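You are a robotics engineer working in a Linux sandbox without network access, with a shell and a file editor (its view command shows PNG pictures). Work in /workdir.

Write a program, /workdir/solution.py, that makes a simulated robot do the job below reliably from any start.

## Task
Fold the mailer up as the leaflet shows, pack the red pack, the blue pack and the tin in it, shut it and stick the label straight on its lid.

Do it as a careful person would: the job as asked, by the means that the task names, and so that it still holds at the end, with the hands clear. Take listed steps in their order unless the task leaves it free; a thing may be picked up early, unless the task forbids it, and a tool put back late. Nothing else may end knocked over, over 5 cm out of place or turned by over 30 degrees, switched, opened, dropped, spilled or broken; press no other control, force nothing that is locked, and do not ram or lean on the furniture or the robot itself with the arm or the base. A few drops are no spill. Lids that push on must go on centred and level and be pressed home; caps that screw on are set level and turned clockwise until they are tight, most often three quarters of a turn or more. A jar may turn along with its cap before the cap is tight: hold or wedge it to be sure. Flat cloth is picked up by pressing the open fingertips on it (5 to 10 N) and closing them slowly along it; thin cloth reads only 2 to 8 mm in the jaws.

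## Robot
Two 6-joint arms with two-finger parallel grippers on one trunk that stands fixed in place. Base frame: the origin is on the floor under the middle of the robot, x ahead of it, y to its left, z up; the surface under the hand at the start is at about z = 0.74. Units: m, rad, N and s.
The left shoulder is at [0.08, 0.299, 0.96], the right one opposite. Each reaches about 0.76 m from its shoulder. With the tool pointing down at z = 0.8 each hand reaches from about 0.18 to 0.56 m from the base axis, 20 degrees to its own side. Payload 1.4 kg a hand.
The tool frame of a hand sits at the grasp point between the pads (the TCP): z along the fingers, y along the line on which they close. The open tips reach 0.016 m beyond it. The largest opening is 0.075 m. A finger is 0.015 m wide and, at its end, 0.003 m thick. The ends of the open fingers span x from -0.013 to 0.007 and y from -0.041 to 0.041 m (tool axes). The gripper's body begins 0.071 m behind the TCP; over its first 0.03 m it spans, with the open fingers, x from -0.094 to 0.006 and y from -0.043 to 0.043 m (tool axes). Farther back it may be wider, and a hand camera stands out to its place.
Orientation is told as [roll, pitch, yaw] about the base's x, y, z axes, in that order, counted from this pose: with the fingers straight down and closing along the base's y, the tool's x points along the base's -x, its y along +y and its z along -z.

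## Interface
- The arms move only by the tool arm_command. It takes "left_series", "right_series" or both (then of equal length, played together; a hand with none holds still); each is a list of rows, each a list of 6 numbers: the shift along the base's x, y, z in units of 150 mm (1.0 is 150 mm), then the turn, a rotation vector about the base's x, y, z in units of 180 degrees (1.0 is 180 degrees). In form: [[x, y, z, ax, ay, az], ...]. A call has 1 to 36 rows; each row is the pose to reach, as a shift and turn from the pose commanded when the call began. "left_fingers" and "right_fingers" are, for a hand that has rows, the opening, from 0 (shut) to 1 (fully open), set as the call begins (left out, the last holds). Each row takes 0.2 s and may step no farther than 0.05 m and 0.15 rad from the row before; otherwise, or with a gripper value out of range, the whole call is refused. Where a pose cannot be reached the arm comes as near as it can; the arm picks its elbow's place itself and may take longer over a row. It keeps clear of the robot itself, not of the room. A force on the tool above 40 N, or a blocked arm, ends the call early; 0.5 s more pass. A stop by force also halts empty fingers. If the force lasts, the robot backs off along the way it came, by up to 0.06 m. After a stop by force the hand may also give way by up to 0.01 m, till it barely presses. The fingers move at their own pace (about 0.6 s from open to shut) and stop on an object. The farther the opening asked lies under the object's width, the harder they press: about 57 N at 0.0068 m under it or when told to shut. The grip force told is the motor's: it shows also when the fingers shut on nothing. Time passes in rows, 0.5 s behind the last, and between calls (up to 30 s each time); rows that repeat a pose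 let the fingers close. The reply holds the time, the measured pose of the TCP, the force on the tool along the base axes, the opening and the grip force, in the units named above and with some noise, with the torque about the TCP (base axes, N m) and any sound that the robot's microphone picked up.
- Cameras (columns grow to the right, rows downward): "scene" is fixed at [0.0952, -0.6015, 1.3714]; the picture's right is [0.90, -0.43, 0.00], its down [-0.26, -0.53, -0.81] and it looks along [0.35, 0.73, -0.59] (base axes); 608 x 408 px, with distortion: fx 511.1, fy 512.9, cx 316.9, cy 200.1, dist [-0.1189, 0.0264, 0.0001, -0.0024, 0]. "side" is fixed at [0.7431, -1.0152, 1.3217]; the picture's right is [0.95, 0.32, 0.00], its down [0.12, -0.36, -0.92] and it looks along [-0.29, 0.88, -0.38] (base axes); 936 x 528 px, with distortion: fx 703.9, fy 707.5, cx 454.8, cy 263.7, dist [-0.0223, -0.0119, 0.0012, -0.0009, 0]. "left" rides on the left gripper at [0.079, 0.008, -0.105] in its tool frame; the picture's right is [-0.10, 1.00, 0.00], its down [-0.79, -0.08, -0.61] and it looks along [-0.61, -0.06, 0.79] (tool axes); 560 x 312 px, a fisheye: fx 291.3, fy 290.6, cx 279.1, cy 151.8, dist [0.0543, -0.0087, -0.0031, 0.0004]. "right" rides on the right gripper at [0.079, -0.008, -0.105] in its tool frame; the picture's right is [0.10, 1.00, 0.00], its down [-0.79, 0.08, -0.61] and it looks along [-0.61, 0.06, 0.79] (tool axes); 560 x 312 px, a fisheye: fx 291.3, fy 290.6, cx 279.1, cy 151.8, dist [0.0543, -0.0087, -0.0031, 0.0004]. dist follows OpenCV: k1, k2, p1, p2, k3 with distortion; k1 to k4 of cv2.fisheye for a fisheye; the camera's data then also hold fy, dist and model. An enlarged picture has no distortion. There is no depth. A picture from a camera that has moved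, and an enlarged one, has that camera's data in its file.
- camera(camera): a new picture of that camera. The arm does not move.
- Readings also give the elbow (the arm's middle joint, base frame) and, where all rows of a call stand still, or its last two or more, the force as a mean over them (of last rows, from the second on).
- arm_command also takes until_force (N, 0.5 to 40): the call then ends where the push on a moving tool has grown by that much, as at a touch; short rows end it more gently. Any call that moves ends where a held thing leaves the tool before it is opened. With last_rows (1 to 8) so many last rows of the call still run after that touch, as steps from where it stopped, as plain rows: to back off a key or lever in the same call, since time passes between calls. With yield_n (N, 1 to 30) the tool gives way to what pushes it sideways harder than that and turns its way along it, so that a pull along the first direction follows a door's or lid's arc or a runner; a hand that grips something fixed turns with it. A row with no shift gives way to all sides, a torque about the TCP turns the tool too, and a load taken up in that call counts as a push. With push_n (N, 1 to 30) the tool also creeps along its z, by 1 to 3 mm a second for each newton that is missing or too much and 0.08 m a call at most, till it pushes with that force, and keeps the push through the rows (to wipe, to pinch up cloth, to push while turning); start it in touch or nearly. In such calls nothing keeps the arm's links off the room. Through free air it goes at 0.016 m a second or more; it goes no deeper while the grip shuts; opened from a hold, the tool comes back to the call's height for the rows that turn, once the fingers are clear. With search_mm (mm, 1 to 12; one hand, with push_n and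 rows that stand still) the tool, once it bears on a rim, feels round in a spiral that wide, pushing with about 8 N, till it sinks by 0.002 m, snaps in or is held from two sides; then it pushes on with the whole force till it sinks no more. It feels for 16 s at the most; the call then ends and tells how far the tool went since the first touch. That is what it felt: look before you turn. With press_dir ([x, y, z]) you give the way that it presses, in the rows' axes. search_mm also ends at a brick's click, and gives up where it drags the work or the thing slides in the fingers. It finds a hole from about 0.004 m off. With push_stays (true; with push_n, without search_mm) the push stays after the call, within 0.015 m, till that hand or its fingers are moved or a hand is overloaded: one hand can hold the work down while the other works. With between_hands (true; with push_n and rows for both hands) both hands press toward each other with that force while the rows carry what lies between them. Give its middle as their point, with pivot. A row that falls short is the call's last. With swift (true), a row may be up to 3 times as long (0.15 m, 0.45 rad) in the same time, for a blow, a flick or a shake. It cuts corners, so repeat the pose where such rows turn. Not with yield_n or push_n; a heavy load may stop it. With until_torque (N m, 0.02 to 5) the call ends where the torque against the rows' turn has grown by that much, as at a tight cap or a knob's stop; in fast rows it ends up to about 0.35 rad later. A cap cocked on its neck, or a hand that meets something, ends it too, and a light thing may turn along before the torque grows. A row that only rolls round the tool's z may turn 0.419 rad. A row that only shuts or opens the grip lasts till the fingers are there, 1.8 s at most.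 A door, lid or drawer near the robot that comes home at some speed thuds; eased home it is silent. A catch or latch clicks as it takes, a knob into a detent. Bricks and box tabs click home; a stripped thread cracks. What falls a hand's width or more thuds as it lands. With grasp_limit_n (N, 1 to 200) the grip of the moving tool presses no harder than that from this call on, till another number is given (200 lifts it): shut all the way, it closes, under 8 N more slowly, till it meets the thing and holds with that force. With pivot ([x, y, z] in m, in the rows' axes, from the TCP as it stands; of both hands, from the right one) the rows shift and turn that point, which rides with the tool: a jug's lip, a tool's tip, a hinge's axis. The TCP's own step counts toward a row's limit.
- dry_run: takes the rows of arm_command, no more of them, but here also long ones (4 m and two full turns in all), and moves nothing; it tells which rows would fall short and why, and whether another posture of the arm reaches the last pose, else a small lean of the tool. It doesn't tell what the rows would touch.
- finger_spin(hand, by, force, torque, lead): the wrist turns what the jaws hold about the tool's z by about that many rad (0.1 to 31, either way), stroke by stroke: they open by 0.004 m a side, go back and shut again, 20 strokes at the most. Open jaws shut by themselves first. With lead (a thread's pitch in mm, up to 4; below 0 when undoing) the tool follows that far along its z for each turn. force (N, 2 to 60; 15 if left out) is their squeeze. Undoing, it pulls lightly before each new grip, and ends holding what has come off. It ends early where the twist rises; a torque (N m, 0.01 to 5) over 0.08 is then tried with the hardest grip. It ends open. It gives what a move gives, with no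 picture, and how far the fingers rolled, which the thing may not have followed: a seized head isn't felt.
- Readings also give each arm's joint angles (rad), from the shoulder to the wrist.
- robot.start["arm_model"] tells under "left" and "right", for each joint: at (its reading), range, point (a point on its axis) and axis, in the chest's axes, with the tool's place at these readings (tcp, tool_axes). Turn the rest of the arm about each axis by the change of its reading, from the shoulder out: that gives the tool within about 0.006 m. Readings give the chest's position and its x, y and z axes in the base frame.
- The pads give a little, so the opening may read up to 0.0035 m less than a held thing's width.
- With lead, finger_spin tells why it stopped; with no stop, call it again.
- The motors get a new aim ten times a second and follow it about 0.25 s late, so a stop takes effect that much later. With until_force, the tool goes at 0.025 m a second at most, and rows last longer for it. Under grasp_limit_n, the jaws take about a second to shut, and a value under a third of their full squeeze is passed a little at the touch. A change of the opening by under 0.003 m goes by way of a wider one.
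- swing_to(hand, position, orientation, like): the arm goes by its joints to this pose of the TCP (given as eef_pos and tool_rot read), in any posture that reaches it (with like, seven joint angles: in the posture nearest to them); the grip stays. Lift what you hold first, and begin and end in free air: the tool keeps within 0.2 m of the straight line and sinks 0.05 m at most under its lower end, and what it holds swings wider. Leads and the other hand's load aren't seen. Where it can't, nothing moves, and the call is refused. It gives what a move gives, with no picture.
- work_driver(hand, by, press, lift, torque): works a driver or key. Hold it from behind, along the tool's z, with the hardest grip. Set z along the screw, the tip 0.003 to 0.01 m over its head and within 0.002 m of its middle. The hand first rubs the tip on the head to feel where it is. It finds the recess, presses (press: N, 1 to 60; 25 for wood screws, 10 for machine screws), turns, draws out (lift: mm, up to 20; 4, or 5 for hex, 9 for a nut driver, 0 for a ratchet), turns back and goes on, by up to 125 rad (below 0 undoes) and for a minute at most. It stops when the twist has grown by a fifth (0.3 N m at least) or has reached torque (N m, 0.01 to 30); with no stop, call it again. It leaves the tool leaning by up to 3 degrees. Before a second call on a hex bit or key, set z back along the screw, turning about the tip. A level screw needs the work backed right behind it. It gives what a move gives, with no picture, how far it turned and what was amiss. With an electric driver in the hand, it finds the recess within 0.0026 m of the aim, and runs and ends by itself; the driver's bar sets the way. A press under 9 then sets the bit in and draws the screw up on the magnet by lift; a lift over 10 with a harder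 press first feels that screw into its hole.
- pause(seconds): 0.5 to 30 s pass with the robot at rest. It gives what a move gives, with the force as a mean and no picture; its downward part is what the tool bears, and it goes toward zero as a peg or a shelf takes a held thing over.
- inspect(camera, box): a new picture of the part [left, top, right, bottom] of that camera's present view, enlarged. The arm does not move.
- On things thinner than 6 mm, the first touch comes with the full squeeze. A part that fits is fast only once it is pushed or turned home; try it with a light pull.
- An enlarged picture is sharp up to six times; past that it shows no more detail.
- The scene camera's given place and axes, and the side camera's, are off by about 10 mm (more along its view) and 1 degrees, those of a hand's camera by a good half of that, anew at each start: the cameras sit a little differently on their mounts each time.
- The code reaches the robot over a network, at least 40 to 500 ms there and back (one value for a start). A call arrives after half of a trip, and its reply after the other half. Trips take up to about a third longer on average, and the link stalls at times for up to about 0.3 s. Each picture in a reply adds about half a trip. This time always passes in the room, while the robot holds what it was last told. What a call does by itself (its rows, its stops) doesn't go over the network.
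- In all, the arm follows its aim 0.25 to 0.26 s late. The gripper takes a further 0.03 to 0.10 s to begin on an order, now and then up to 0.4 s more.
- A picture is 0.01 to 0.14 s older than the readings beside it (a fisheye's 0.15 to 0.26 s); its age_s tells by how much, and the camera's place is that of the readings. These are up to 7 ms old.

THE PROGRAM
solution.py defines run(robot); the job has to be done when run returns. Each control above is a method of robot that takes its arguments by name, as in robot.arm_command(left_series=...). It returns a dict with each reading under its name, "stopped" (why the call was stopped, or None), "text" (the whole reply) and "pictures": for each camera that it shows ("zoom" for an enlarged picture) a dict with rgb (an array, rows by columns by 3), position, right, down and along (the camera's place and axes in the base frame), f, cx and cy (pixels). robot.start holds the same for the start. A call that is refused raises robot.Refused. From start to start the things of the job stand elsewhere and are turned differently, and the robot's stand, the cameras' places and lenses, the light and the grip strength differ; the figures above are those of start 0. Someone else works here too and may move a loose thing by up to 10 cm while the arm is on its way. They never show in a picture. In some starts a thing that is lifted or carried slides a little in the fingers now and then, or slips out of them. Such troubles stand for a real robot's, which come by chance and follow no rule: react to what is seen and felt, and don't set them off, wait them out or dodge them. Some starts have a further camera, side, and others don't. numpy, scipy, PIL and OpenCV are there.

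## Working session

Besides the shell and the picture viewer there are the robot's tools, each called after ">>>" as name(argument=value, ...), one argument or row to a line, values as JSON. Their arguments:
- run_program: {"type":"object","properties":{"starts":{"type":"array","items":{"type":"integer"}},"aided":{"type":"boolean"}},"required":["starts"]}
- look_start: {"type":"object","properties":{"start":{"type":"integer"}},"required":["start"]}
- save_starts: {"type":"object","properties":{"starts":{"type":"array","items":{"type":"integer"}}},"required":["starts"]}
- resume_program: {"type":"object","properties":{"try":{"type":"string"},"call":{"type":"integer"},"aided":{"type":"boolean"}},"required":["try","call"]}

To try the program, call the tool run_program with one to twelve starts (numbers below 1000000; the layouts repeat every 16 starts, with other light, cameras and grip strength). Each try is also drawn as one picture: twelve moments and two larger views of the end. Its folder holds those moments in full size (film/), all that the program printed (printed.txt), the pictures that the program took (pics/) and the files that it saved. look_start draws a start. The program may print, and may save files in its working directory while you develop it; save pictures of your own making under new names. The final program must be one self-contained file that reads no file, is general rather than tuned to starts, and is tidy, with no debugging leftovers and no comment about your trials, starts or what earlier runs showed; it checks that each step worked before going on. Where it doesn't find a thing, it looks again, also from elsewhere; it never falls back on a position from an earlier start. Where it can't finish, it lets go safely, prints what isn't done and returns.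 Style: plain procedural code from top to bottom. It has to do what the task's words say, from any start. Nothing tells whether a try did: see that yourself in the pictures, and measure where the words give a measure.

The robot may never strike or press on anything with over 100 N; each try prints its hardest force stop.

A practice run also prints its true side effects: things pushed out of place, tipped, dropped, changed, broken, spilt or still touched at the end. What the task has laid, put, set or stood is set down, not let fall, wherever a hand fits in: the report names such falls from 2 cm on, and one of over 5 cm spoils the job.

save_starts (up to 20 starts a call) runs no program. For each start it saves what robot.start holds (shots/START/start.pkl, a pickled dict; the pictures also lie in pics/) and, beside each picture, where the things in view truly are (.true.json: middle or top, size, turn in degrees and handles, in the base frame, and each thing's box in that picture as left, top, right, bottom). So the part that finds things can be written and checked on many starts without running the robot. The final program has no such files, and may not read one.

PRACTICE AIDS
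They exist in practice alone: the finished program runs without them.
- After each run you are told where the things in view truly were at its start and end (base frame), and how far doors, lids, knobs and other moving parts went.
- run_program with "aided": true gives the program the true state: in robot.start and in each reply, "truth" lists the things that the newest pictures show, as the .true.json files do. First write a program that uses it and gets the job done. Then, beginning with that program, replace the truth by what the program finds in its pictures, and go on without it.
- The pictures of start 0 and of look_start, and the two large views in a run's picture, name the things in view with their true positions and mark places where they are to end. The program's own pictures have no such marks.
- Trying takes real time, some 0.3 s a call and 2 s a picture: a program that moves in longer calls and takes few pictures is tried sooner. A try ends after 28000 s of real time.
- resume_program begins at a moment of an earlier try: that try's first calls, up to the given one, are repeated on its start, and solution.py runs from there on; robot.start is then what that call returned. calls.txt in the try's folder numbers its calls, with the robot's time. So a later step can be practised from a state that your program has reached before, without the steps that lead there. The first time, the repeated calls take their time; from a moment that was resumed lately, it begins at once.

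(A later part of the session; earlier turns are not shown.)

```bash
cd /workdir && cat src/e_wares.py && cat src/k_main.py
```

```text
# ---------------------------------------------------------------- picking and placing

ANY_STYLES = [(lean, along) for along in (0, 0.02, -0.02) for lean in (25, 35, 10, 42, -5)]
PACK_STYLES = {name: [(20, 0), (24, 0), (29, 0)] if name == 'tin' else [(35, -0.006), (42, -0.004), (25, -0.016)] for name in WARES}


def grasp_on(name, lean, along=0):
    """A fingertip pose in a ware's frame."""
    return tipped(pose(DOWN, [along * (name != 'tin'), 0, 0.0115 - SIZES[name][2] / 2]), lean)


def best_grasp(name, styles):
    """Of the styles (lean, shift from the middle): the turn of the ware's frame, the grasp, and the room for it."""
    def path_of(option):
        T = S['things'][name][0] @ option[0] @ option[1]
        return [T, raised(T, 0.05), drawn_back(T, 0.05)]
    options = [(pose(rz(yaw) @ rx(tilt), [0, 0, 0.0003 * abs(tilt)]), grasp_on(name, *style)) for tilt in (0, 12, -12)
               for style in styles for yaw in ((0, -30, 30, -60, 60, -90, 90) if name == 'tin' else (0, 180))]
    option = roomiest('left', options, path_of, 0.07)
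    return *option, spare_room('left', path_of(option), 0.07)


def locate(name):
    """See just where a ware lies, as the hand comes near it. If it is gone or glare hides it, look from elsewhere."""
    def sighted(pictures):
        keep('locate ' + name, pictures)  #DEV
        rough = spot_ware(name, pictures)
        return None if rough is None else fit_ware(name, pictures[0], rough)
    keep_still()
    here, before, near = aimed('left'), heading(S['things'][name][0]), sighted([look('left')])
    place = search('left', name, sighted) if near is None else near
    set_ware(name, pose(rz(before + wrap(heading(place) - before, 180)), place[:3, 3]))
    judge_thing(name)  #DEV
    if near is None:
        go('left', here, 0.07)


def holds(name):
    return abs(S['reply']['left_width'] - SIZES[name][1]) < 0.006


def pick(name, styles=ANY_STYLES):
    """Pick a ware up with the left hand, and return the grasp. One that lies too cramped for the styles is moved first."""
    for attempt in range(7):
        spin, grasp, room = best_grasp(name, styles)
        if room < -0.002 and styles is not ANY_STYLES and attempt < 3:
            put_aside(name, [])
            continue
        go('left', drawn_back(S['things'][name][0] @ spin @ grasp, 0.05), 0.07)
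        locate(name)
        T = S['things'][name][0] @ spin @ grasp
        change = between(aimed('left'), drawn_back(T, 0.05))
        cramped = spare_room('left', [T], 0.07) < min(room, 0) - 0.002
        if np.linalg.norm(change[:3]) > 0.025 or abs(change[5]) > 0.4 or (cramped and attempt < 4):
            continue
        move({'left': [raised(T, 0.025), T]}, speed=0.07)
        settle(['left'], 0.002, 1)
        fingers({'left': 0}, grasp_limit_n=30)
        move({'left': [raised(T, 0.04)]})
        if holds(name):
            S['left']['load'] = np.c_[app(shift(TIP) @ inv(grasp), [[x, 0, 0.01] for x in (-0.022, 0.022)]), [0.025] * 2]
            S['picked'] = name, T, S['things'].pop(name)[0]
            return grasp
        fingers({'left': 0.07}, grasp_limit_n=200)
    raise Trouble(f'the {name} could not be picked up')


def set_down(name, T, place, gap):
    """Lower the held ware until it bears, and open the jaws by a gap."""
    if holds(name):
        move({'left': [raised(T, -0.001)]}, speed=0.05)
    tell('  set down %.1f ' % (1000 * S['reply']['left_width']) + tip('left'), [])  #DEV
    held = holds(name)
    fingers({'left': SIZES[name][1] + gap}, grasp_limit_n=200)
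    S['left']['load'] = np.zeros((0, 4))
    set_ware(name, place if held else S['picked'][2])
    if not held:
        raise Trouble(f'the {name} slipped out of the fingers')


def put_aside(name, sweeps):
    step('aside')  #DEV
    grasp = pick(name)
    place = free_place(name, grasp, sweeps)[0]
    print('   aside', name, place[:2, 3])  #DEV
    go('left', raised(place @ grasp, 0.035))
    set_down(name, place @ grasp, place, 0.015)
    move({'left': [raised(place @ grasp, 0.035)]})
# ---------------------------------------------------------------- the job

def back_off():
    """Ease off, put back or let go of what is held, and take the hands clear."""
    S['holder'] = None
    for hand in sorted(HANDS, key=lambda hand: -S[hand]['push'][2]):
        arm = S[hand]
        arm.update(aim=joints(hand), push=np.zeros(3), plan=[])
        try:
            if len(arm['load']):
                go(hand, raised(S['picked'][1], 0.035))
                set_down(*S['picked'], 0.015)
            if aimed(hand)[2, 3] < TABLE + 0.19 or arm['opening'] == 0:
                release(hand, max(arm['opening'], 0.025), 0.04)
            stand_by(hand)
        except (Trouble, S['robot'].Refused):
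            clear, room = solve(hand, raised(aimed(hand), 0.05), arm['aim'])
            if room > -0.5:
                follow({hand: joint_track([arm['aim'], clear], 0.05)})


def persist(action, arguments):
    """Do a step, each of which ends with a check; where it fails, look again and go on from what is seen."""
    for attempt in range(4):
        S['attempt'] = attempt
        try:
            if attempt:
                back_off()
            if attempt and action is not survey:
                observe()
            action(*arguments)
            mark('_'.join([action.__name__, *arguments]))  #DEV
            return True
        except (Trouble, S['robot'].Refused) as trouble:
            print('Trouble:', trouble)
            troubled()  #DEV
    return False


STEPS = [('look the table over', survey), ('find the wares', find_wares),
         ('raise the back wall', raise_wall, 'back'), ('raise the front wall', raise_wall, 'front'),
         ('lock the right side', close_side, 'right'), ('lock the left side', close_side, 'left'), ('pack the wares', pack_all),
         ('fold the left wing', fold_wing, 'left'), ('fold the right wing', fold_wing, 'right'), ('shut the lid', shut_lid),
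         ('stick the label on', stick_label), ('press the label down', press_label)]


def work_through(steps):
    for index, (_, action, *arguments) in enumerate(steps):
        if not persist(action, arguments):
            persist(back_off, [])
            print('Not done:', ', '.join(entry[0] for entry in steps[index:]))
            return
    print('The mailer is folded, packed, shut and labelled.')


def run(robot):
    begin(robot)
    work_through(STEPS)
```

```bash
cd /workdir && cat src/a_core.py
```

```text
"""Fold a roll-end mailer, pack it, shut it and label it."""
import re
from itertools import groupby, product

import cv2
import numpy as np
from scipy.optimize import least_squares
from scipy.spatial.transform import Rotation

HANDS = ('left', 'right')
SIZES = {'tin': (0.05, 0.05, 0.021), 'red pack': (0.082, 0.043, 0.023), 'blue pack': (0.082, 0.043, 0.023)}
WARES = tuple(SIZES)
TABLE = 0.74
FEEDER = 0.815                               # the height of the label on its feeder
CARD = np.float32([165, 131, 93])            # all pictures are balanced so that the card has this colour
HALF = 0.0015                                # half the card's thickness
DOWN = np.diag([-1.0, 1.0, -1.0])            # the tool's axes with the fingers straight down
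UP = np.array([0.0, 0.0, 1.0])
JOINTS = [0, 1, 3, 4, 5, 6]                  # the readings that belong to real joints
TIP = np.array([0.0005, 0.0, 0.016])         # the middle of the fingers' ends, in the tool frame
DEAD_BAND = np.radians([0.28, 0.7, 0.55, 0.45, 0.4, 0.35])
STIFFNESS = np.array([52, 75, 70, 21, 11, 10])   # of the joints, in N m per rad
S = {}                                       # all that is known of the robot and the scene


class Trouble(Exception):
    """A step that did not work."""


# ---------------------------------------------------------------- geometry

def turn(axis, degrees):
    return Rotation.from_rotvec(np.radians(degrees) * np.asarray(axis, float)).as_matrix()


def rx(degrees):
    return turn([1, 0, 0], degrees)


def ry(degrees):
    return turn([0, 1, 0], degrees)


def rz(degrees):
    return turn([0, 0, 1], degrees)


def pose(R, p):
    T = np.eye(4)
    T[:3, :3], T[:3, 3] = R, p
    return T


def shift(p):
    return pose(np.eye(3), p)


def inv(T):
    return pose(T[:3, :3].T, -T[:3, :3].T @ T[:3, 3])


def app(T, points):
    return np.asarray(points, float) @ T[:3, :3].T + T[:3, 3]


def unit(v):
    return np.asarray(v, float) / (np.linalg.norm(v, axis=-1, keepdims=True) + 1e-12)


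def nudge(x, about):
    """A small shift x[:3] and turn x[3:] about a point."""
    R = Rotation.from_rotvec(x[3:]).as_matrix()
    return pose(R, about - R @ about + x[:3])


def between(A, B):
    """The shift and the rotation vector that lead from pose(s) A to pose(s) B."""
    R = B[..., :3, :3] @ np.swapaxes(A[..., :3, :3], -1, -2)
    turns = Rotation.from_matrix(R.reshape(-1, 3, 3)).as_rotvec().reshape(R.shape[:-1])
    return np.concatenate([B[..., :3, 3] - A[..., :3, 3], turns], -1)


def blend(A, B, t):
    return nudge(t * between(A, B), A[:3, 3]) @ A


def heading(T):
    return np.degrees(np.arctan2(T[1, 0], T[0, 0]))


def wrap(degrees, period=360):
    return (degrees + period / 2) % period - period / 2


# ---------------------------------------------------------------- arms

def make_arm(start, hand):
    """The arm's model; its errors are zero until it is calibrated."""
    m, chest = start['arm_model'][hand], np.array(start['chest position'])
    axis = unit(np.array(m['axis'])[JOINTS])
    arm = dict(at=np.array(m['at'])[JOINTS], range=np.array(m['range'])[JOINTS], axis=axis,
               point=np.array(m['point'])[JOINTS] + chest, skew=np.array([np.cross(np.eye(3), a) for a in axis]),
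               tcp=pose(Rotation.from_matrix(np.array(m['tool_axes']).T).as_matrix(), m['tcp'] + chest),
               base=np.eye(4), offset=np.zeros(6), sag=np.zeros(6), tip=shift(TIP), lead=np.zeros(6),
               push=np.zeros(3), opening=0.075, load=np.zeros((0, 4)), adrift=False)
    arm['sent'] = read_pose(start, hand)
    arm['mount'] = arm['told mount'] = inv(arm['sent'] @ arm['tip']) @ camera_pose(start['pictures'][hand])
    arm['aim'] = arm['at'].copy()
    return arm


def read_pose(reply, hand):
    return pose(Rotation.from_euler('xyz', reply[hand + '_tool_rot']).as_matrix() @ DOWN, reply[hand + '_eef_pos'])


def chain(arm, q):
    """For joint angles (..., 6): the TCP pose, and each joint's axis and a point on it."""
    q = np.asarray(q)
    T = np.broadcast_to(np.eye(4), q.shape[:-1] + (4, 4))
    axes, points = [], []
    for i in range(6):
        a, K, p = (q[..., i] - arm['at'][i])[..., None, None], arm['skew'][i], arm['point'][i]
        axes.append(T[..., :3, :3] @ arm['axis'][i])
        points.append(T[..., :3, :3] @ p + T[..., :3, 3])
        step = np.zeros(T.shape)
        step[..., :3, :3] = np.eye(3) + np.sin(a) * K + (1 - np.cos(a)) * (K @ K)
        step[..., :3, 3], step[..., 3, 3] = p - step[..., :3, :3] @ p, 1
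        T = T @ step
    return T @ arm['tcp'], np.stack(axes, -2), np.stack(points, -2)


def gravity_load(arm, q):
    """Roughly the torque that the arm's own weight puts on each joint."""
    T, axes, p = chain(arm, q)
    wrist, grip = (T @ [-0.044, 0, -0.165, 1])[..., :3], (T @ [-0.04, 0, -0.095, 1])[..., :3]
    middles = np.stack([p[..., 0, :], (p[..., 1, :] + p[..., 2, :]) / 2, (p[..., 2, :] + p[..., 3, :]) / 2,
                        p[..., 4, :], wrist, grip], -2)
    beyond = np.triu(np.ones((6, 6))) * [0, 1.4, 1.0, 0.45, 0.4, 0.7]
    lever = beyond @ middles - beyond.sum(1)[:, None] * p
    return (np.cross(lever, [0, 0, -9.81]) * axes).sum(-1)


def tip_pose(arm, q):
    """Where the fingertips truly are at these joint readings."""
    return arm['base'] @ chain(arm, q + arm['offset'] + arm['sag'] * gravity_load(arm, q))[0] @ arm['tip']


def solve_chain(arm, goal, q, rounds=40):
    """Joint angles for TCP pose(s), and how far they fall short."""
    shape, goal = goal.shape[:-2], goal.reshape(-1, 4, 4)
    q, short = np.broadcast_to(q, shape + (6,)).reshape(-1, 6).copy(), np.ones(len(goal))
    weight = np.array([1, 1, 1, 0.2, 0.2, 0.2])
    low, high = arm['range'][:, 0] - 0.3, arm['range'][:, 1] + 0.3
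    low[2] = 0.35
    for _ in range(rounds):
        busy = short > 5e-5
        if not busy.any():
            break
        T, axes, points = chain(arm, q[busy])
        miss = between(T, goal[busy]) * weight
        Jt = np.concatenate([np.cross(axes, T[:, None, :3, 3] - points), axes], -1) * weight
        step = np.linalg.solve(Jt @ np.swapaxes(Jt, 1, 2) + 1e-4 * np.eye(6), Jt @ miss[..., None])[..., 0]
        q[busy] = np.clip(q[busy] + step * np.minimum(1, 0.4 / (np.abs(step).max(1, keepdims=True) + 1e-9)), low, high)
        short[busy] = np.linalg.norm(miss, axis=1)
    return q.reshape(shape + (6,)), short.reshape(shape)


def solve(hand, goal, q=None):
    """Joint readings that put the fingertips at the pose(s), and the room left to the joints' ends (rad)."""
    arm = S[hand]
    q, miss = solve_chain(arm, inv(arm['base']) @ np.asarray(goal) @ inv(arm['tip']),
                          np.array([0.5, 0.5, 1.7, 0.6, 1.57, 0.0]) if q is None else q)
    q = q - arm['offset'] - arm['sag'] * gravity_load(arm, q)
    room = np.minimum(np.minimum(q - arm['range'][:, 0], arm['range'][:, 1] - q).min(-1), q[..., 2] - 0.45)
    return q, np.where(miss < 1e-3, room, -0.5 - 10 * miss)


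def joints(hand):
    """The present joint readings, sharpened by the finer reading of the tool's pose."""
    reply = S['reply']
    return solve_chain(S[hand], read_pose(reply, hand), np.array(reply[hand + '_joint angles'])[JOINTS], 3)[0]


def where(hand):
    arm, q = S[hand], joints(hand)
    felt = np.array(S['reply'][hand + '_ft_force']) * arm['push'].any()
    return tip_pose(arm, q + 0.4 * arm['sag'] * joint_load(arm, q, felt))


def aimed(hand):
    return tip_pose(S[hand], S[hand]['aim'])


def send(commands, **options):
    play({h: list(chain(S[h], np.array(q))[0]) for h, q in commands.items()}, **options)


def anchor(hand, T):
    """Command a TCP pose outright; rows count from the last command, which is unknown after a call that ends early."""
    S['reply'] = S['robot'].swing_to(hand=hand, position=T[:3, 3].tolist(), like=S['reply'][hand + '_joint angles'],
                                     orientation=Rotation.from_matrix(T[:3, :3] @ DOWN).as_euler('xyz').tolist())
    S[hand].update(sent=T, adrift=False)


def give_up(hands, reason):
    for h in hands:
        S[h].update(sent=read_pose(S['reply'], h), adrift=True, aim=joints(h), lead=np.zeros(6), push=np.zeros(3))
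    raise Trouble(reason)


def play_rows(rows, options):
    """One call. A row that falls short is its last: the hand goes back to the row before, and that row's index is returned."""
    call, series = dict(options), {h: [S[h]['sent'], *rows[h]] for h in rows}
    for h in rows:
        call[h + '_series'] = (between(S[h]['sent'], rows[h]) / ([0.15] * 3 + [np.pi] * 3)).tolist()
        call[h + '_fingers'] = float(np.clip(S[h]['opening'] / 0.075, 0, 1))
    reply = S['reply'] = S['robot'].arm_command(**call)
    S['sounds'] += reply.get('heard') or ''
    shorts = {h: int(re.search(r'\d+', reply[key])[0]) for h in rows for key in reply if key.startswith(h + ' hand out of reach')}
    last = min(shorts.values(), default=-1)
    for h in rows:
        S[h]['sent'] = series[h][last - (h in shorts)]
    for h in [] if reply['stopped'] else shorts:
        try:
            anchor(h, S[h]['sent'])
        except S['robot'].Refused:
            S[h]['adrift'] = True
    return reply['stopped'], {h: last - 1 for h in shorts}


def short_rows(poses):
    """Fill in each hand's TCP poses, so that no step is too long for a row."""
    series, rows = {h: [S[h]['sent'], *poses[h]] for h in poses}, {h: [] for h in poses}
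    for i in range(len(next(iter(poses.values())))):
        steps = np.array([between(T[i], T[i + 1]) for T in series.values()])
        parts = 1 + int((np.linalg.norm(steps.reshape(-1, 2, 3), axis=2) / [0.049, 0.148]).max())
        for h, T in series.items():
            rows[h] += [blend(T[i], T[i + 1], (k + 1) / parts) for k in range(parts)]
    return {h: np.array(rows[h]) for h in rows}


def distances(T, poses):
    return np.linalg.norm(poses[..., :3, 3] - T[:3, 3], axis=-1)


def play(poses, patience=3, **options):
    """Play TCP poses. Rows that come too near the robot are eased away from it, and what slips is left to the caller.

    A stop by force is Trouble, unless it is the first one, at a touch that was meant."""
    rows = short_rows(poses)
    count = len(next(iter(rows.values())))
    for first in range(0, count, 36):
        part = {h: rows[h][first:first + 36] for h in rows}
        stopped, shorts = play_rows(part, options)
        if stopped:
            rest = {h: rows.get(h, [S[h]['sent']] * count) for h in HANDS}
            for h in HANDS:
                S[h].update(sent=read_pose(S['reply'], h), adrift=True)
            slipped = 'left the tool' in stopped
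            if not slipped and (not patience or any(distances(where(h), aimed(h)) > 0.012 for h in rows)):
                give_up(HANDS, stopped)
            first += np.max([distances(S[h]['sent'], part[h]) for h in rows], 0).argmin()
            return play({h: rest[h][first:] for h in HANDS}, patience * slipped, **options)
        if shorts:
            rest = {h: rows[h][first + min(shorts.values()):] for h in rows}
            for h in shorts:
                rest[h][:, 0, 3] += np.interp(distances(rest[h][0], rest[h]), [0.04, 0.15], [0.004, 0])
                if not patience and np.linalg.norm(between(S[h]['sent'], rest[h][-1]) / ([0.03] * 3 + [0.25] * 3)) > 1:
                    give_up(rows, f'the {h} hand fell short of {rest[h][-1, :3, 3].round(3)}')
            return play(rest, patience - 1, **options) if patience else None


def joint_load(arm, q, force):
    """The joint torques of a force at the fingertips."""
    T, axes, points = chain(arm, q)
    return np.cross(axes, app(T, TIP) - points) @ force


def follow(tracks, pushes=None, wait=0, **options):
    """Run along joint tracks. Each command leads by the joint's dead band and by what it gives under the push."""
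    commands = {}
    for h, track in tracks.items():
        arm, commands[h] = S[h], []
        for i in list(range(len(track))) + [-1] * wait:
            arm['lead'] = np.clip(arm['lead'] + 4 * (track[i] - arm['aim']), -DEAD_BAND, DEAD_BAND)
            arm['aim'], arm['push'] = track[i], pushes[h][i] if pushes else arm['push']
            q = arm['aim'] + arm['lead'] + joint_load(arm, arm['aim'], arm['push']) / STIFFNESS
            commands[h].append(np.clip(q, arm['range'][:, 0] + 0.003, arm['range'][:, 1] - 0.003))
    send(commands, **options)


def with_force(step):
    return step if isinstance(step, tuple) else (step, np.zeros(3))


def move(paths, speed=0.1, spin=0.6, **options):
    """Take the fingertips of one or both hands straight through lists of poses, or of (pose, force to push with)."""
    last = {h: (aimed(h), S[h]['push']) for h in paths}
    rows, pushes = {h: [] for h in paths}, {h: [] for h in paths}
    for i in range(max(map(len, paths.values()))):
        goal = {h: with_force(path[min(i, len(path) - 1)]) for h, path in paths.items()}
        steps = np.array([np.r_[between(last[h][0], goal[h][0]), goal[h][1] - last[h][1]] for h in paths])
        count = 1 + int(5 * (np.linalg.norm(steps.reshape(-1, 3, 3), axis=2) / [speed, spin, 20]).max())
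        for h in paths:
            rows[h] += [blend(last[h][0], goal[h][0], (k + 1) / count) for k in range(count)]
            pushes[h] += list(np.linspace(last[h][1], goal[h][1], count + 1)[1:])
        last = goal
    tracks = {}
    for h in paths:
        tracks[h], room = solve(h, rows[h], S[h]['aim'])
        if room.min() < -0.1:
            raise Trouble(f'the {h} hand cannot reach {rows[h][room.argmin()][:3, 3].round(3)}')
    follow(tracks, pushes, **options)


def settle(hands, within=0.0012, rounds=3):
    """In free air, correct the commands until the fingertips are where they are aimed."""
    for _ in range(rounds):
        commands = {}
        for h in hands:
            arm = S[h]
            if np.linalg.norm(between(where(h), aimed(h))[:3]) > within:
                miss = arm['aim'] - joints(h)
                pull = np.clip((arm['lead'] + miss) * np.sign(miss), 0.7 * DEAD_BAND, 3 * DEAD_BAND) * np.sign(miss)
                arm['lead'] = np.where(np.abs(miss) > 0.0015, pull, arm['lead'])
                commands[h] = [np.clip(arm['aim'] + arm['lead'], arm['range'][:, 0] + 0.003, arm['range'][:, 1] - 0.003)]
        if not commands:
            break
        send(commands)


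def fingers(openings, **options):
    for h, opening in openings.items():
        S[h]['opening'] = opening
    follow({h: [S[h]['aim']] for h in openings}, wait=2, **options)


# ---------------------------------------------------------------- cameras

def keep_still():
    S['reply'] = S['robot'].pause(seconds=0.5)


def camera_pose(picture):
    R = Rotation.from_matrix(np.array([picture['right'], picture['down'], picture['along']], float).T)
    return pose(R.as_matrix(), picture['position'])


def look(camera):
    """A new picture, with the camera's calibrated pose under 'pose'."""
    picture = S['robot'].camera(camera=camera)['pictures'][camera]
    picture['camera'] = camera
    picture['joints'] = {h: joints(h) for h in HANDS}
    picture['widths'] = {h: S['reply'][h + '_width'] for h in HANDS}
    if camera in HANDS:
        picture['pose'] = where(camera) @ S[camera]['mount']
    else:
        picture['pose'] = S['fixed'].setdefault(camera, camera_pose(picture))
    return picture


def project(picture, points, C=None):
    X = app(inv(picture['pose'] if C is None else C), points)
    if picture.get('model') == 'fisheye':
        r = np.hypot(X[..., 0], X[..., 1]) + 1e-12
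        t = np.arctan2(r, X[..., 2])
        scale = t * np.polyval(list(picture['dist'])[::-1] + [1], np.minimum(t * t, 2.5)) / r
        x, y = X[..., 0] * scale, X[..., 1] * scale
    else:
        k1, k2, p1, p2, k3 = picture.get('dist', np.zeros(5))
        x, y = X[..., 0] / np.maximum(X[..., 2], 1e-3), X[..., 1] / np.maximum(X[..., 2], 1e-3)
        r2 = np.minimum(x * x + y * y, 1.0)
        scale = 1 + r2 * (k1 + r2 * (k2 + r2 * k3))
        x, y = x * scale + 2 * p1 * x * y + p2 * (r2 + 2 * x * x), y * scale + p1 * (r2 + 2 * y * y) + 2 * p2 * x * y
    return np.stack([picture['f'] * x + picture['cx'], picture.get('fy', picture['f']) * y + picture['cy']], -1)


def in_view(picture, pixels, margin=3):
    return ((pixels > margin) & (pixels < np.array(picture['rgb'].shape[1::-1]) - 1 - margin)).all(-1)


def sample(image, pixels):
    pixels = pixels.astype(np.float32)
    return cv2.remap(image, pixels[..., 0], pixels[..., 1], cv2.INTER_LINEAR, borderMode=cv2.BORDER_REPLICATE)


def smooth(picture):
    if 'smooth' not in picture:
        picture['smooth'] = cv2.GaussianBlur(picture['rgb'].astype(np.float32), (0, 0), 0.7)
    return picture['smooth']


def level_grid(low, high, cell, z):
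    """Points of a level plane, with x along the rows and y along the columns."""
    x, y = np.meshgrid(np.arange(low[0], high[0], cell), np.arange(low[1], high[1], cell), indexing='ij')
    return np.stack([x, y, np.full(x.shape, z)], -1)


def unhidden(picture):
    """Where the robot does not stand in its own picture."""
    if 'unhidden' not in picture:
        mask = np.ones(picture['rgb'].shape[:2], np.uint8)
        for hand in HANDS:
            middles, radii = arm_balls(hand, picture['joints'][hand], picture['widths'][hand])
            local = app(inv(picture['pose']), middles)
            ranges = np.linalg.norm(local, axis=1)
            ahead = (ranges > radii + 0.03) & (local[:, 2] > 0.25 * ranges)
            for pixel, size in zip(project(picture, middles[ahead]), ((1.1 * radii + 0.004) / ranges)[ahead]):
                cv2.circle(mask, np.int32(pixel).tolist(), int(size * picture['f']) + 3, 0, -1)
        if picture['camera'] in HANDS:
            mask[int(project(picture, [0.005, 0, -0.056], S[picture['camera']]['mount'])[1]):] = 0
        picture['unhidden'] = np.float32(cv2.morphologyEx(mask, cv2.MORPH_OPEN, np.ones((11, 11))))
    return picture['unhidden']


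def plan_view(picture, grid):
    """The picture's balanced colours at a grid of points, and which of them it sees."""
    pixels, eye = project(picture, grid), picture['pose'][:3, 3]
    rim = PEDESTAL[0][:3, 3] + PEDESTAL[1] + 0.004 - eye
    past_pedestal = (rim[0] < 0) | ((grid - eye) @ [-rim[2], 0, rim[0]] > 0)
    return (sample(smooth(picture), pixels) * S['gains'].get(picture['camera'], 1),
            in_view(picture, pixels) & (sample(unhidden(picture), pixels) > 0.5) & past_pedestal)


def mosaic(pictures, grid, measure):
    """A measure of colour at a grid of points, as a mean over the pictures in which near views count most."""
    total, weights = 0, 1e-9
    for picture in pictures:
        rgb, seen = plan_view(picture, grid)
        weight = seen / ((grid - picture['pose'][:3, 3]) ** 2).sum(-1) ** 2
        total, weights = total + weight * measure(rgb), weights + weight
    return np.float32(total / weights)
```

```bash
cd /workdir && cat src/e_tools.py src/e_xplan.py
```

```text
# ---------------------------------------------------------------- getting about

def at(hand, u, v, w, yaw=0, back=0, out=0):
    """A fingertip pose in the mailer's frame (mm, degrees), mirrored for the right hand.

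    With all angles zero the fingers point down and close along v, with the camera toward -u.
    After the yaw the wrist leans toward the lid by 'back' and to the hand's own side by 'out'."""
    s = side_of(hand)
    return S['box'] @ pose(rx(-s * out) @ ry(back) @ rz(s * yaw) @ DOWN, np.array([u, s * v, w]) / 1000)


def way(hand, u, v, w):
    """A vector of the mailer's frame, mirrored for the right hand, in base axes."""
    return S['box'][:3, :3] @ [u, side_of(hand) * v, w]


def raised(T, height):
    return shift([0, 0, height]) @ T


def tipped(T, degrees):
    """The pose with the wrist leaning toward the camera's side."""
    return T @ pose(ry(-degrees), [0, 0, 0])


def touching(T, *directions):
    """Draw the pose back until the shut fingers' corners, not their middle, reach its place."""
    for d in directions:
        T = shift(-np.abs(d @ T[:3, :2]) @ [0.0055, 0.0025] * np.asarray(d)) @ T
    return T


def carried(panel, angles, pinned):
    """The motion of whatever clings to a panel, from the flat blank to these angles, while another is pinned."""
    frames = panel_frames(S['box'], angles)
    return S['box'] @ inv(frames[pinned]) @ frames[panel] @ inv(S['box'])


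def least_clearance(hand, q):
    return np.min(list(clearances(hand, q, S[hand]['opening'], S['angles']).values()), 0)


def joint_track(postures, step):
    lengths = np.r_[0, np.cumsum(np.abs(np.diff(postures, axis=0) * [1.5, 1.5, 1.2, 1, 1, 0.7]).max(1) + 1e-9)]
    marks = lengths[-1] * (1 - np.cos(np.linspace(0.6, np.pi - 0.3, 3 + int(lengths[-1] / step)))) / 2
    marks = (marks - marks[0]) / (marks[-1] - marks[0]) * lengths[-1]
    return np.array([np.interp(marks, lengths, column) for column in np.transpose(postures)]).T


def routes(hand, ends):
    """Ways between two postures: the direct one, ever wider ones, and last those that come close by the robot."""
    yield ends
    rng, poses, mirror = np.random.default_rng(0), tip_pose(S[hand], ends), np.array([1, side_of(hand), 1])
    detours = [[shift(spread * offset * mirror) @ poses for offset in (UP, *rng.uniform([-1, -0.3, 0.2], [0.4, 1, 1.2], (5, 3)))]
               for spread in (0.04, 0.08, 0.12, 0.17)]
    detours.append([[pose(T[:3, :3], spot * mirror) for T in poses] for spot in product((0.4, 0.31), (0.32, 0.22), (0.85, 0.92))])
    for pairs in detours:
        stops, room = solve(hand, pairs, ends)
        for pair, fine in zip(stops, room > 0):
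            yield from ([ends[0], *pair[use], ends[1]] for use in ([0], [1], [0, 1]) if fine[use].all())


def free_route(hand, ends):
    """The best way between two postures, and how far it falls short of the room that is wanted."""
    arm, rng = S[hand], np.random.default_rng(S['attempt'])
    end_gaps, end_places = least_clearance(hand, ends) - 0.002, tip_pose(arm, ends)[:, :3, 3]

    def rated(route):
        track = joint_track(route, 0.07)
        away = np.linalg.norm(tip_pose(arm, track)[:, None, :3, 3] - end_places, axis=2)
        lack = np.maximum(np.minimum(0.02, (end_gaps + 0.12 * away).min(1)) - least_clearance(hand, track), 0)
        return np.linalg.norm(lack, 4), lack.max(), route
    best = (np.inf, np.inf, ends)
    for route in routes(hand, ends):
        best = min(best, rated(route), key=lambda entry: entry[0])
        if not best[0]:
            break
    for _ in range(250):
        if best[1] < 0.003:
            break
        stops = np.array(best[2][1:-1] if len(best[2]) > 2 else [ends.mean(0)])
        stops = np.clip(stops + rng.normal(0, 0.08, stops.shape), arm['range'][:, 0] + 0.03, arm['range'][:, 1] - 0.03)
        best = min(best, rated([ends[0], *stops, ends[1]]), key=lambda entry: entry[0])
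    return best[2], best[1]


def go(hand, T, opening=None):
    """Take a hand through free air to a pose."""
    arm = S[hand]
    if arm['adrift']:
        anchor(hand, arm['sent'])
    arm['opening'] = arm['opening'] if opening is None else opening
    goal, room = solve(hand, T)
    if room < -0.08:
        raise Trouble(f'the {hand} hand cannot reach {T[:3, 3].round(3)}')
    route, lack = free_route(hand, np.array([arm['aim'], goal]))
    print('   go', hand, len(route), round(-lack * 1000)) if lack > 0.003 else None  #DEV
    if lack > 0.018:
        raise Trouble(f'the {hand} hand has no free way to {T[:3, 3].round(3)}')
    track = joint_track(route, 0.16)[1:]
    if pedestal_gap(hand, track, S['reply'][hand + '_width']).min() < 0:
        fingers({hand: arm['opening']})
    follow({hand: track})
    if distances(where(hand), T) > 0.045:
        give_up([hand], f'the {hand} hand did not get to {T[:3, 3].round(3)}')


def postures_on(hand, path):
    """The joint readings on a path, those that are commanded to give its forces, and the room to the joints' ends."""
    poses, forces = zip(*map(with_force, path))
    q, room = solve(hand, poses)
    return q, q + np.array([joint_load(S[hand], *pair) for pair in zip(q, forces)]) / STIFFNESS, room


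def spare_room(hand, path, opening=0):
    """The least room that an arm has on a path; from the mailer it has to be clear only in the first pose."""
    q, told, room = postures_on(hand, path)
    gaps = clearances(hand, np.array([q, told]), opening, S['angles'])
    return min(0.1 * room.min(), gaps['things'][0].min() - 0.003, gaps['body'][0, 0] + 0.002,
               gaps['pedestal'].min(), gaps['partner'].min())


def roomiest(hand, options, path_of=list, opening=0):
    """The first option whose path has room to spare, or else the one with most."""
    best = (-np.inf, None)
    for option in options:
        best = max(best, (round(spare_room(hand, path_of(option), opening), 3), option), key=lambda entry: entry[0])
        if best[0] >= 0.008:
            break
    print('   roomiest', STEP[0], hand, round(best[0] * 1000)) if best[0] < 0.002 else None  #DEV
    return best[1]


def stances(hand):
    s = side_of(hand)
    return [rx(-s * out) @ ry(back) @ rz(s * yaw) @ DOWN for out in (25, 34, 10) for back in (-12, -22, 3) for yaw in (-45, 0, 22, -90)]


def hold(hand, spots, work, brace=0, force=18):
    """Pin the mailer to the table at one of the spots, in a stance that leaves the other hand room for its work."""
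    S[other(hand)]['plan'] = np.concatenate(postures_on(other(hand), work)[:2])
    T = roomiest(hand, ([(touching(pose(R, spot), -UP), -force * UP)] for spot in spots for R in stances(hand)))[0][0]
    S[other(hand)]['plan'] = []
    go(hand, raised(T, 0.008), 0)
    move({hand: [raised(T, -0.001), (T, brace - 0.75 * force * UP)]}, speed=0.03)
    missing = np.clip(force - S['reply'][hand + '_ft_force'][2], -0.3 * force, 0.5 * force)
    move({hand: [(T, S[hand]['push'] - 0.8 * missing * UP)]})
    tell('  hold ' + tip(hand), [])  #DEV


def let_go(hand, height=0.012):
    T = aimed(hand)
    move({hand: [T, raised(T, height)]})


def against(hand, panel, angles, spot, lean, force=0, depth=0, face=-1):
    """Fingers on a panel's outer face (or its inner one) at a spot of the flat blank, and their force on it.

    The spot touches them 'depth' mm behind their ends."""
    frame, T = panel_frames(S['box'], {**S['angles'], **angles})[panel], at(hand, 0, 0, 0, *lean)
    T[:3, 3] = app(frame, [spot[0] / 1000, side_of(hand) * spot[1] / 1000, face * HALF])
    T = touching(T, -face * frame[:3, 2]) @ shift([0, 0, depth / 1000])
    lowest = 2 * T[2, 3] - touching(T, -UP)[2, 3]
    return raised(T, max(0, TABLE - lowest)), -face * force * frame[:3, 2]


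def lag(hand):
    """How far the fingertips are from where they are aimed."""
    return where(hand)[:3, 3] - aimed(hand)[:3, 3]


def steer(paths, tries=1):
    """Go through paths step by step, adding whatever force it takes to keep the fingertips on them."""
    extra = {h: np.zeros(3) for h in paths}
    for steps in zip(*paths.values()):
        for _ in range(tries):
            move({h: [(T, force + extra[h])] for h, (T, force) in zip(paths, steps)}, speed=0.06)
            extra = {h: np.clip(extra[h] - lag(h) * [120, 120, 240], -3, 3) for h in paths}
            tell('  steer ' + ''.join(map(tip, paths)), ['back', 'lid', 'tuck'])  #DEV
            if all(np.linalg.norm(lag(h)) < 0.006 for h in paths):
                break


def pry_path(T, panel, inward, push, bends):
    """A finger's way from a stance at a flat panel's edge, as it lifts the panel through a list of bends."""
    T = touching(T, inward, -UP)
    motions = [carried(panel, bend, 'floor') for bend in bends]
    return [(T, push * inward - UP)] + [(M @ T, M[:3, :3] @ (push * inward + 0.5 * UP)) for M in motions]


def pry(hand, path):
    """Lift a panel that lies flat by the friction of a finger's side on its edge."""
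    push = path[0][1] + UP
    inward = unit(push)
    on_top = shift(0.012 * inward + 2 * HALF * UP) @ path[0][0]
    go(hand, raised(on_top, 0.007), 0)
    move({hand: [raised(on_top, -0.002)]}, speed=0.02)
    error = np.clip(where(hand)[2, 3] - on_top[2, 3], -0.002, 0.003)
    path = [(raised(T, error), force) for T, force in path]
    T = path[0][0]
    outside = shift(-0.007 * inward + 0.0005 * UP) @ T
    move({hand: [raised(on_top, 0.006), raised(outside, 0.008), outside]}, speed=0.04)
    move({hand: [(T, 2.5 * inward), (T, 3 * inward - 5 * UP), (T, push - 5 * UP), path[0]]}, speed=0.02)
    tell('  engaged %.1f ' % (error * 1000) + tip(hand), [])  #DEV
    for i, step in enumerate(path[1:]):
        if lag(hand) @ unit(S[hand]['push']) > 0.018:
            break
        move({hand: [step]}, speed=0.07 if i else 0.02, spin=0.35)
    move({hand: [shift(-0.016 * unit(S[hand]['push'])) @ aimed(hand)]})


def gripping(hand, panel, angles, spot, direction, camera=1):
    """Jaws astride a panel with their ends at a spot of the flat blank and the wrist in a direction from there."""
    wrist = way(hand, *rz(direction)[:, 0])
    beside = camera * way(hand, *rz(direction)[:, 1])
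    flat = pose(np.c_[beside, np.cross(beside, wrist), -wrist], at(hand, *spot, 0)[:3, 3])
    return carried(panel, {**S['angles'], **angles}, 'floor') @ flat


def pinch(hand):
    """Shut the jaws on card."""
    fingers({hand: 0})
    print('   pinch', STEP[0], S['reply'][hand + '_width'] * 1000)  #DEV
    if S['reply'][hand + '_width'] < 0.001:
        raise Trouble(f'the {hand} hand missed the card')


def drawn_back(T, distance):
    return T @ shift([0, 0, -distance])


def brace(hand, u, v):
    """Change the sideways force of a hand that pins the mailer."""
    move({hand: [(aimed(hand), way(hand, u, v, S[hand]['push'][2]))]})
# ---------------------------------------------------------------- choosing where the mailer stands
# A stage is (the creases' angles, {hand: poses on the way to a place}, {hand: poses at that place}).
# All poses are given for the place where the mailer is now.

def make_dots():
    """Points all over the blank, close together along its outer edge, and their panels."""
    inner = [((u / 1000, v / 1000, 0), index) for index, panel in enumerate(PANELS.values())
             for u, v in product(range(-70, 275, 50), range(-175, 176, 50))
             if cv2.pointPolygonTest(np.float32(panel[3]), (u, v), False) > 0]
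    return map(np.array, zip(*inner, *zip(RIM[RIM_FREE][::5], RIM_PANEL[RIM_FREE][::5])))


DOTS, DOT_PANEL = make_dots()


def dots_at(spots, angles):
    """The mailer as balls of no size, for spots (..., 3) of x, y and heading."""
    frames = np.array(list(panel_frames(np.eye(4), angles).values()))[DOT_PANEL]
    dots = np.einsum('nij,nj->ni', frames[:, :3, :3], DOTS) + frames[:, :3, 3]
    places = lying(*np.moveaxis(spots, -1, 0))
    return dots @ np.swapaxes(places[..., :3, :3], -1, -2) + places[..., None, :3, 3], np.zeros(len(dots))


def slide_route(a, b, count):
    """Spots between two others, so that the blank turns about its own middle."""
    def middle(spots):
        return 0.065 * np.stack([np.cos(np.radians(spots[..., 2])), np.sin(np.radians(spots[..., 2])), 0 * spots[..., 2]], -1)
    route = np.linspace(a + middle(a), b + middle(b), count + 1, axis=-2)[..., 1:, :]
    return route - middle(route)


def stage_room(stage, spots, origin):
    """For each spot, the room that a stage has there and on the way from the origin, and the balls that it sweeps."""
    angles, ride, work = stage
    room, swept = [spots[:, 0] - S['edge'] - 0.03], [dots_at(slide_route(origin, spots, 5), angles)]
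    if 72 < angles.get('front', 0) < 110:
        room.append(np.maximum(room[0] - 0.024 - 0.0017 * np.abs(spots[:, 2]), 0.003))
    for hand, steps, route in ([(h, steps, slide_route(origin, spots, len(steps))) for h, steps in ride.items()]
                               + [(h, steps, spots[:, None]) for h, steps in work.items()]):
        q, spare = solve(hand, lying(*np.moveaxis(route, -1, 0)) @ inv(S['box']) @ [with_force(step)[0] for step in steps])
        middles, radii = arm_balls(hand, q, 0.03)
        some = np.r_[0:2 * len(FINGER):7, 2 * len(FINGER):len(radii) - 10]
        swept.append((middles[..., some, :], radii[some]))
        spare = np.minimum(2 * spare, spare * np.interp(q[..., 2], [0.6, 1.35], [0.15, 1]))
        room += [0.1 * spare.min(1) + 0.004, pedestal_gap(hand, q, 0.03).min(1)]
    for block in [S['things'][name] for name in S['things'] if name not in WARES]:
        cramped = np.maximum(0, 0.02 - block_gap(dots_at(origin, angles), block)) * (np.ndim(origin) == 1)
        room.append((block_gap(swept[0], block) + np.linspace(cramped, 0, 5, axis=-1)).min(1) + 0.006)
        room += [block_gap(balls, block).min(1) - 0.004 for balls in swept[1:]]
    return np.min(room, 0), swept


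def spot_grid(origin):
    return np.array([origin] + [(x, y, a) for x in np.arange(max(0.29, S['edge'] + 0.045), 0.47, 0.02)
                                for y in np.arange(-0.1, 0.23, 0.025) for a in range(-24, 25, 6)])


def worth(room):
    return np.minimum(room, 0.02) + 20 * np.minimum(room - 0.008, 0)


def bother(spots, origin, swept):
    """The price of a long slide, and of each ware that has to make way."""
    hits = [np.min([block_gap(balls, S['things'][name]).min(1) for balls in swept], 0) < 0.012 for name in WARES if name in S['things']]
    return 0.025 * np.linalg.norm((spots - origin) * [1, 1, 0.003], axis=1) + 0.003 * sum(hits)


def plan_places(stages):
    """A score, a spot for each stage (for the first, the present one) and all balls that are swept."""
    origin, least, toll, places, sweeps = spot_of(S['box']), 0.02, 0, [], []
    for stage in stages:
        spots = spot_grid(origin) if places else origin[None]
        room, swept = stage_room(stage, spots, origin)
        cost = bother(spots, origin, swept)
        best = np.argmax(worth(room) - cost)
        origin, least, toll = spots[best], min(least, room[best]), toll + cost[best]
        places.append(origin)
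        sweeps += [(middles[best], radii) for middles, radii in swept]
        if least < -0.01:
            return -np.inf, None, None
    return least - toll, places, sweeps


def best_plan(choices):
    """Of {choice: stages}, the best choice and its spots; the wares are moved out of its way."""
    plans = {choice: plan_places(stages) for choice, stages in choices.items()}
    choice = max(plans, key=lambda choice: plans[choice][0])
    if plans[choice][1] is None:
        raise Trouble('there is no room to work on the mailer')
    print('   plan', STEP[0], choice, round(plans[choice][0] * 1000), *[(p*[100,100,1]).round().astype(int) for p in plans[choice][1]])  #DEV
    make_way(plans[choice][2])
    return choice, plans[choice][1]


def has_room(work, least=0.0):
    here = spot_of(S['box'])
    return stage_room((S['angles'], {}, work), here[None], here)[0][0] > least


def free_place(name, grasp, sweeps):
    """A place for a ware toward the far left corner, and its distance from all things and from what will be swept."""
    half, xs = np.array(SIZES[name]) / 2, np.arange(S['edge'] + 0.06, 0.68, 0.015)
    spots = np.array([(x, y, TABLE + half[2]) for x in xs for y in np.arange(0.14, 0.45, 0.015)])
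    places = np.array([shift(spot) for spot in spots])
    q, rooms = solve('left', [places @ grasp, places @ grasp_on(name, *PACK_STYLES[name][1])])
    gaps = [*(rooms - 0.03), *pedestal_gap('left', q, 0.07)]
    hand = spots[:, None] + [[0.028 - half[0], 0, 0], [half[0] - 0.028, 0, 0], [0, -0.017, 0], [0, 0.017, 0]], 0.03
    gaps += [block_gap(hand, block) - 0.015 * (n not in WARES) for n, block in S['things'].items() if n != name]
    for middles, radii in sweeps + [dots_at(spot_of(S['box']), S['angles'])]:
        low = middles[..., 2] - radii < TABLE + 0.045
        beyond = np.maximum(np.abs(middles[low] - spots[:, None]) - half, 0)
        gaps.append((np.linalg.norm(beyond, axis=2) - np.broadcast_to(radii, low.shape)[low]).min(1, initial=1))
    gaps = np.minimum(np.min(gaps, 0), 0.02)
    best = (gaps + spots[:, :2] @ [0.01, 0.02]).argmax()
    return places[best], gaps[best]


def make_way(sweeps):
    """Move the wares that lie where the mailer or the arms will pass, if there is a better place for them."""
    for name in 2 * [name for name in WARES if name in S['things'] and S['holder'] != 'left']:
        gap = min(block_gap(balls, S['things'][name]).min() for balls in sweeps)
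        if gap < 0.007 and free_place(name, grasp_on(name, 25), sweeps)[1] > max(gap + 0.008, 0.002):
            put_aside(name, sweeps)
```

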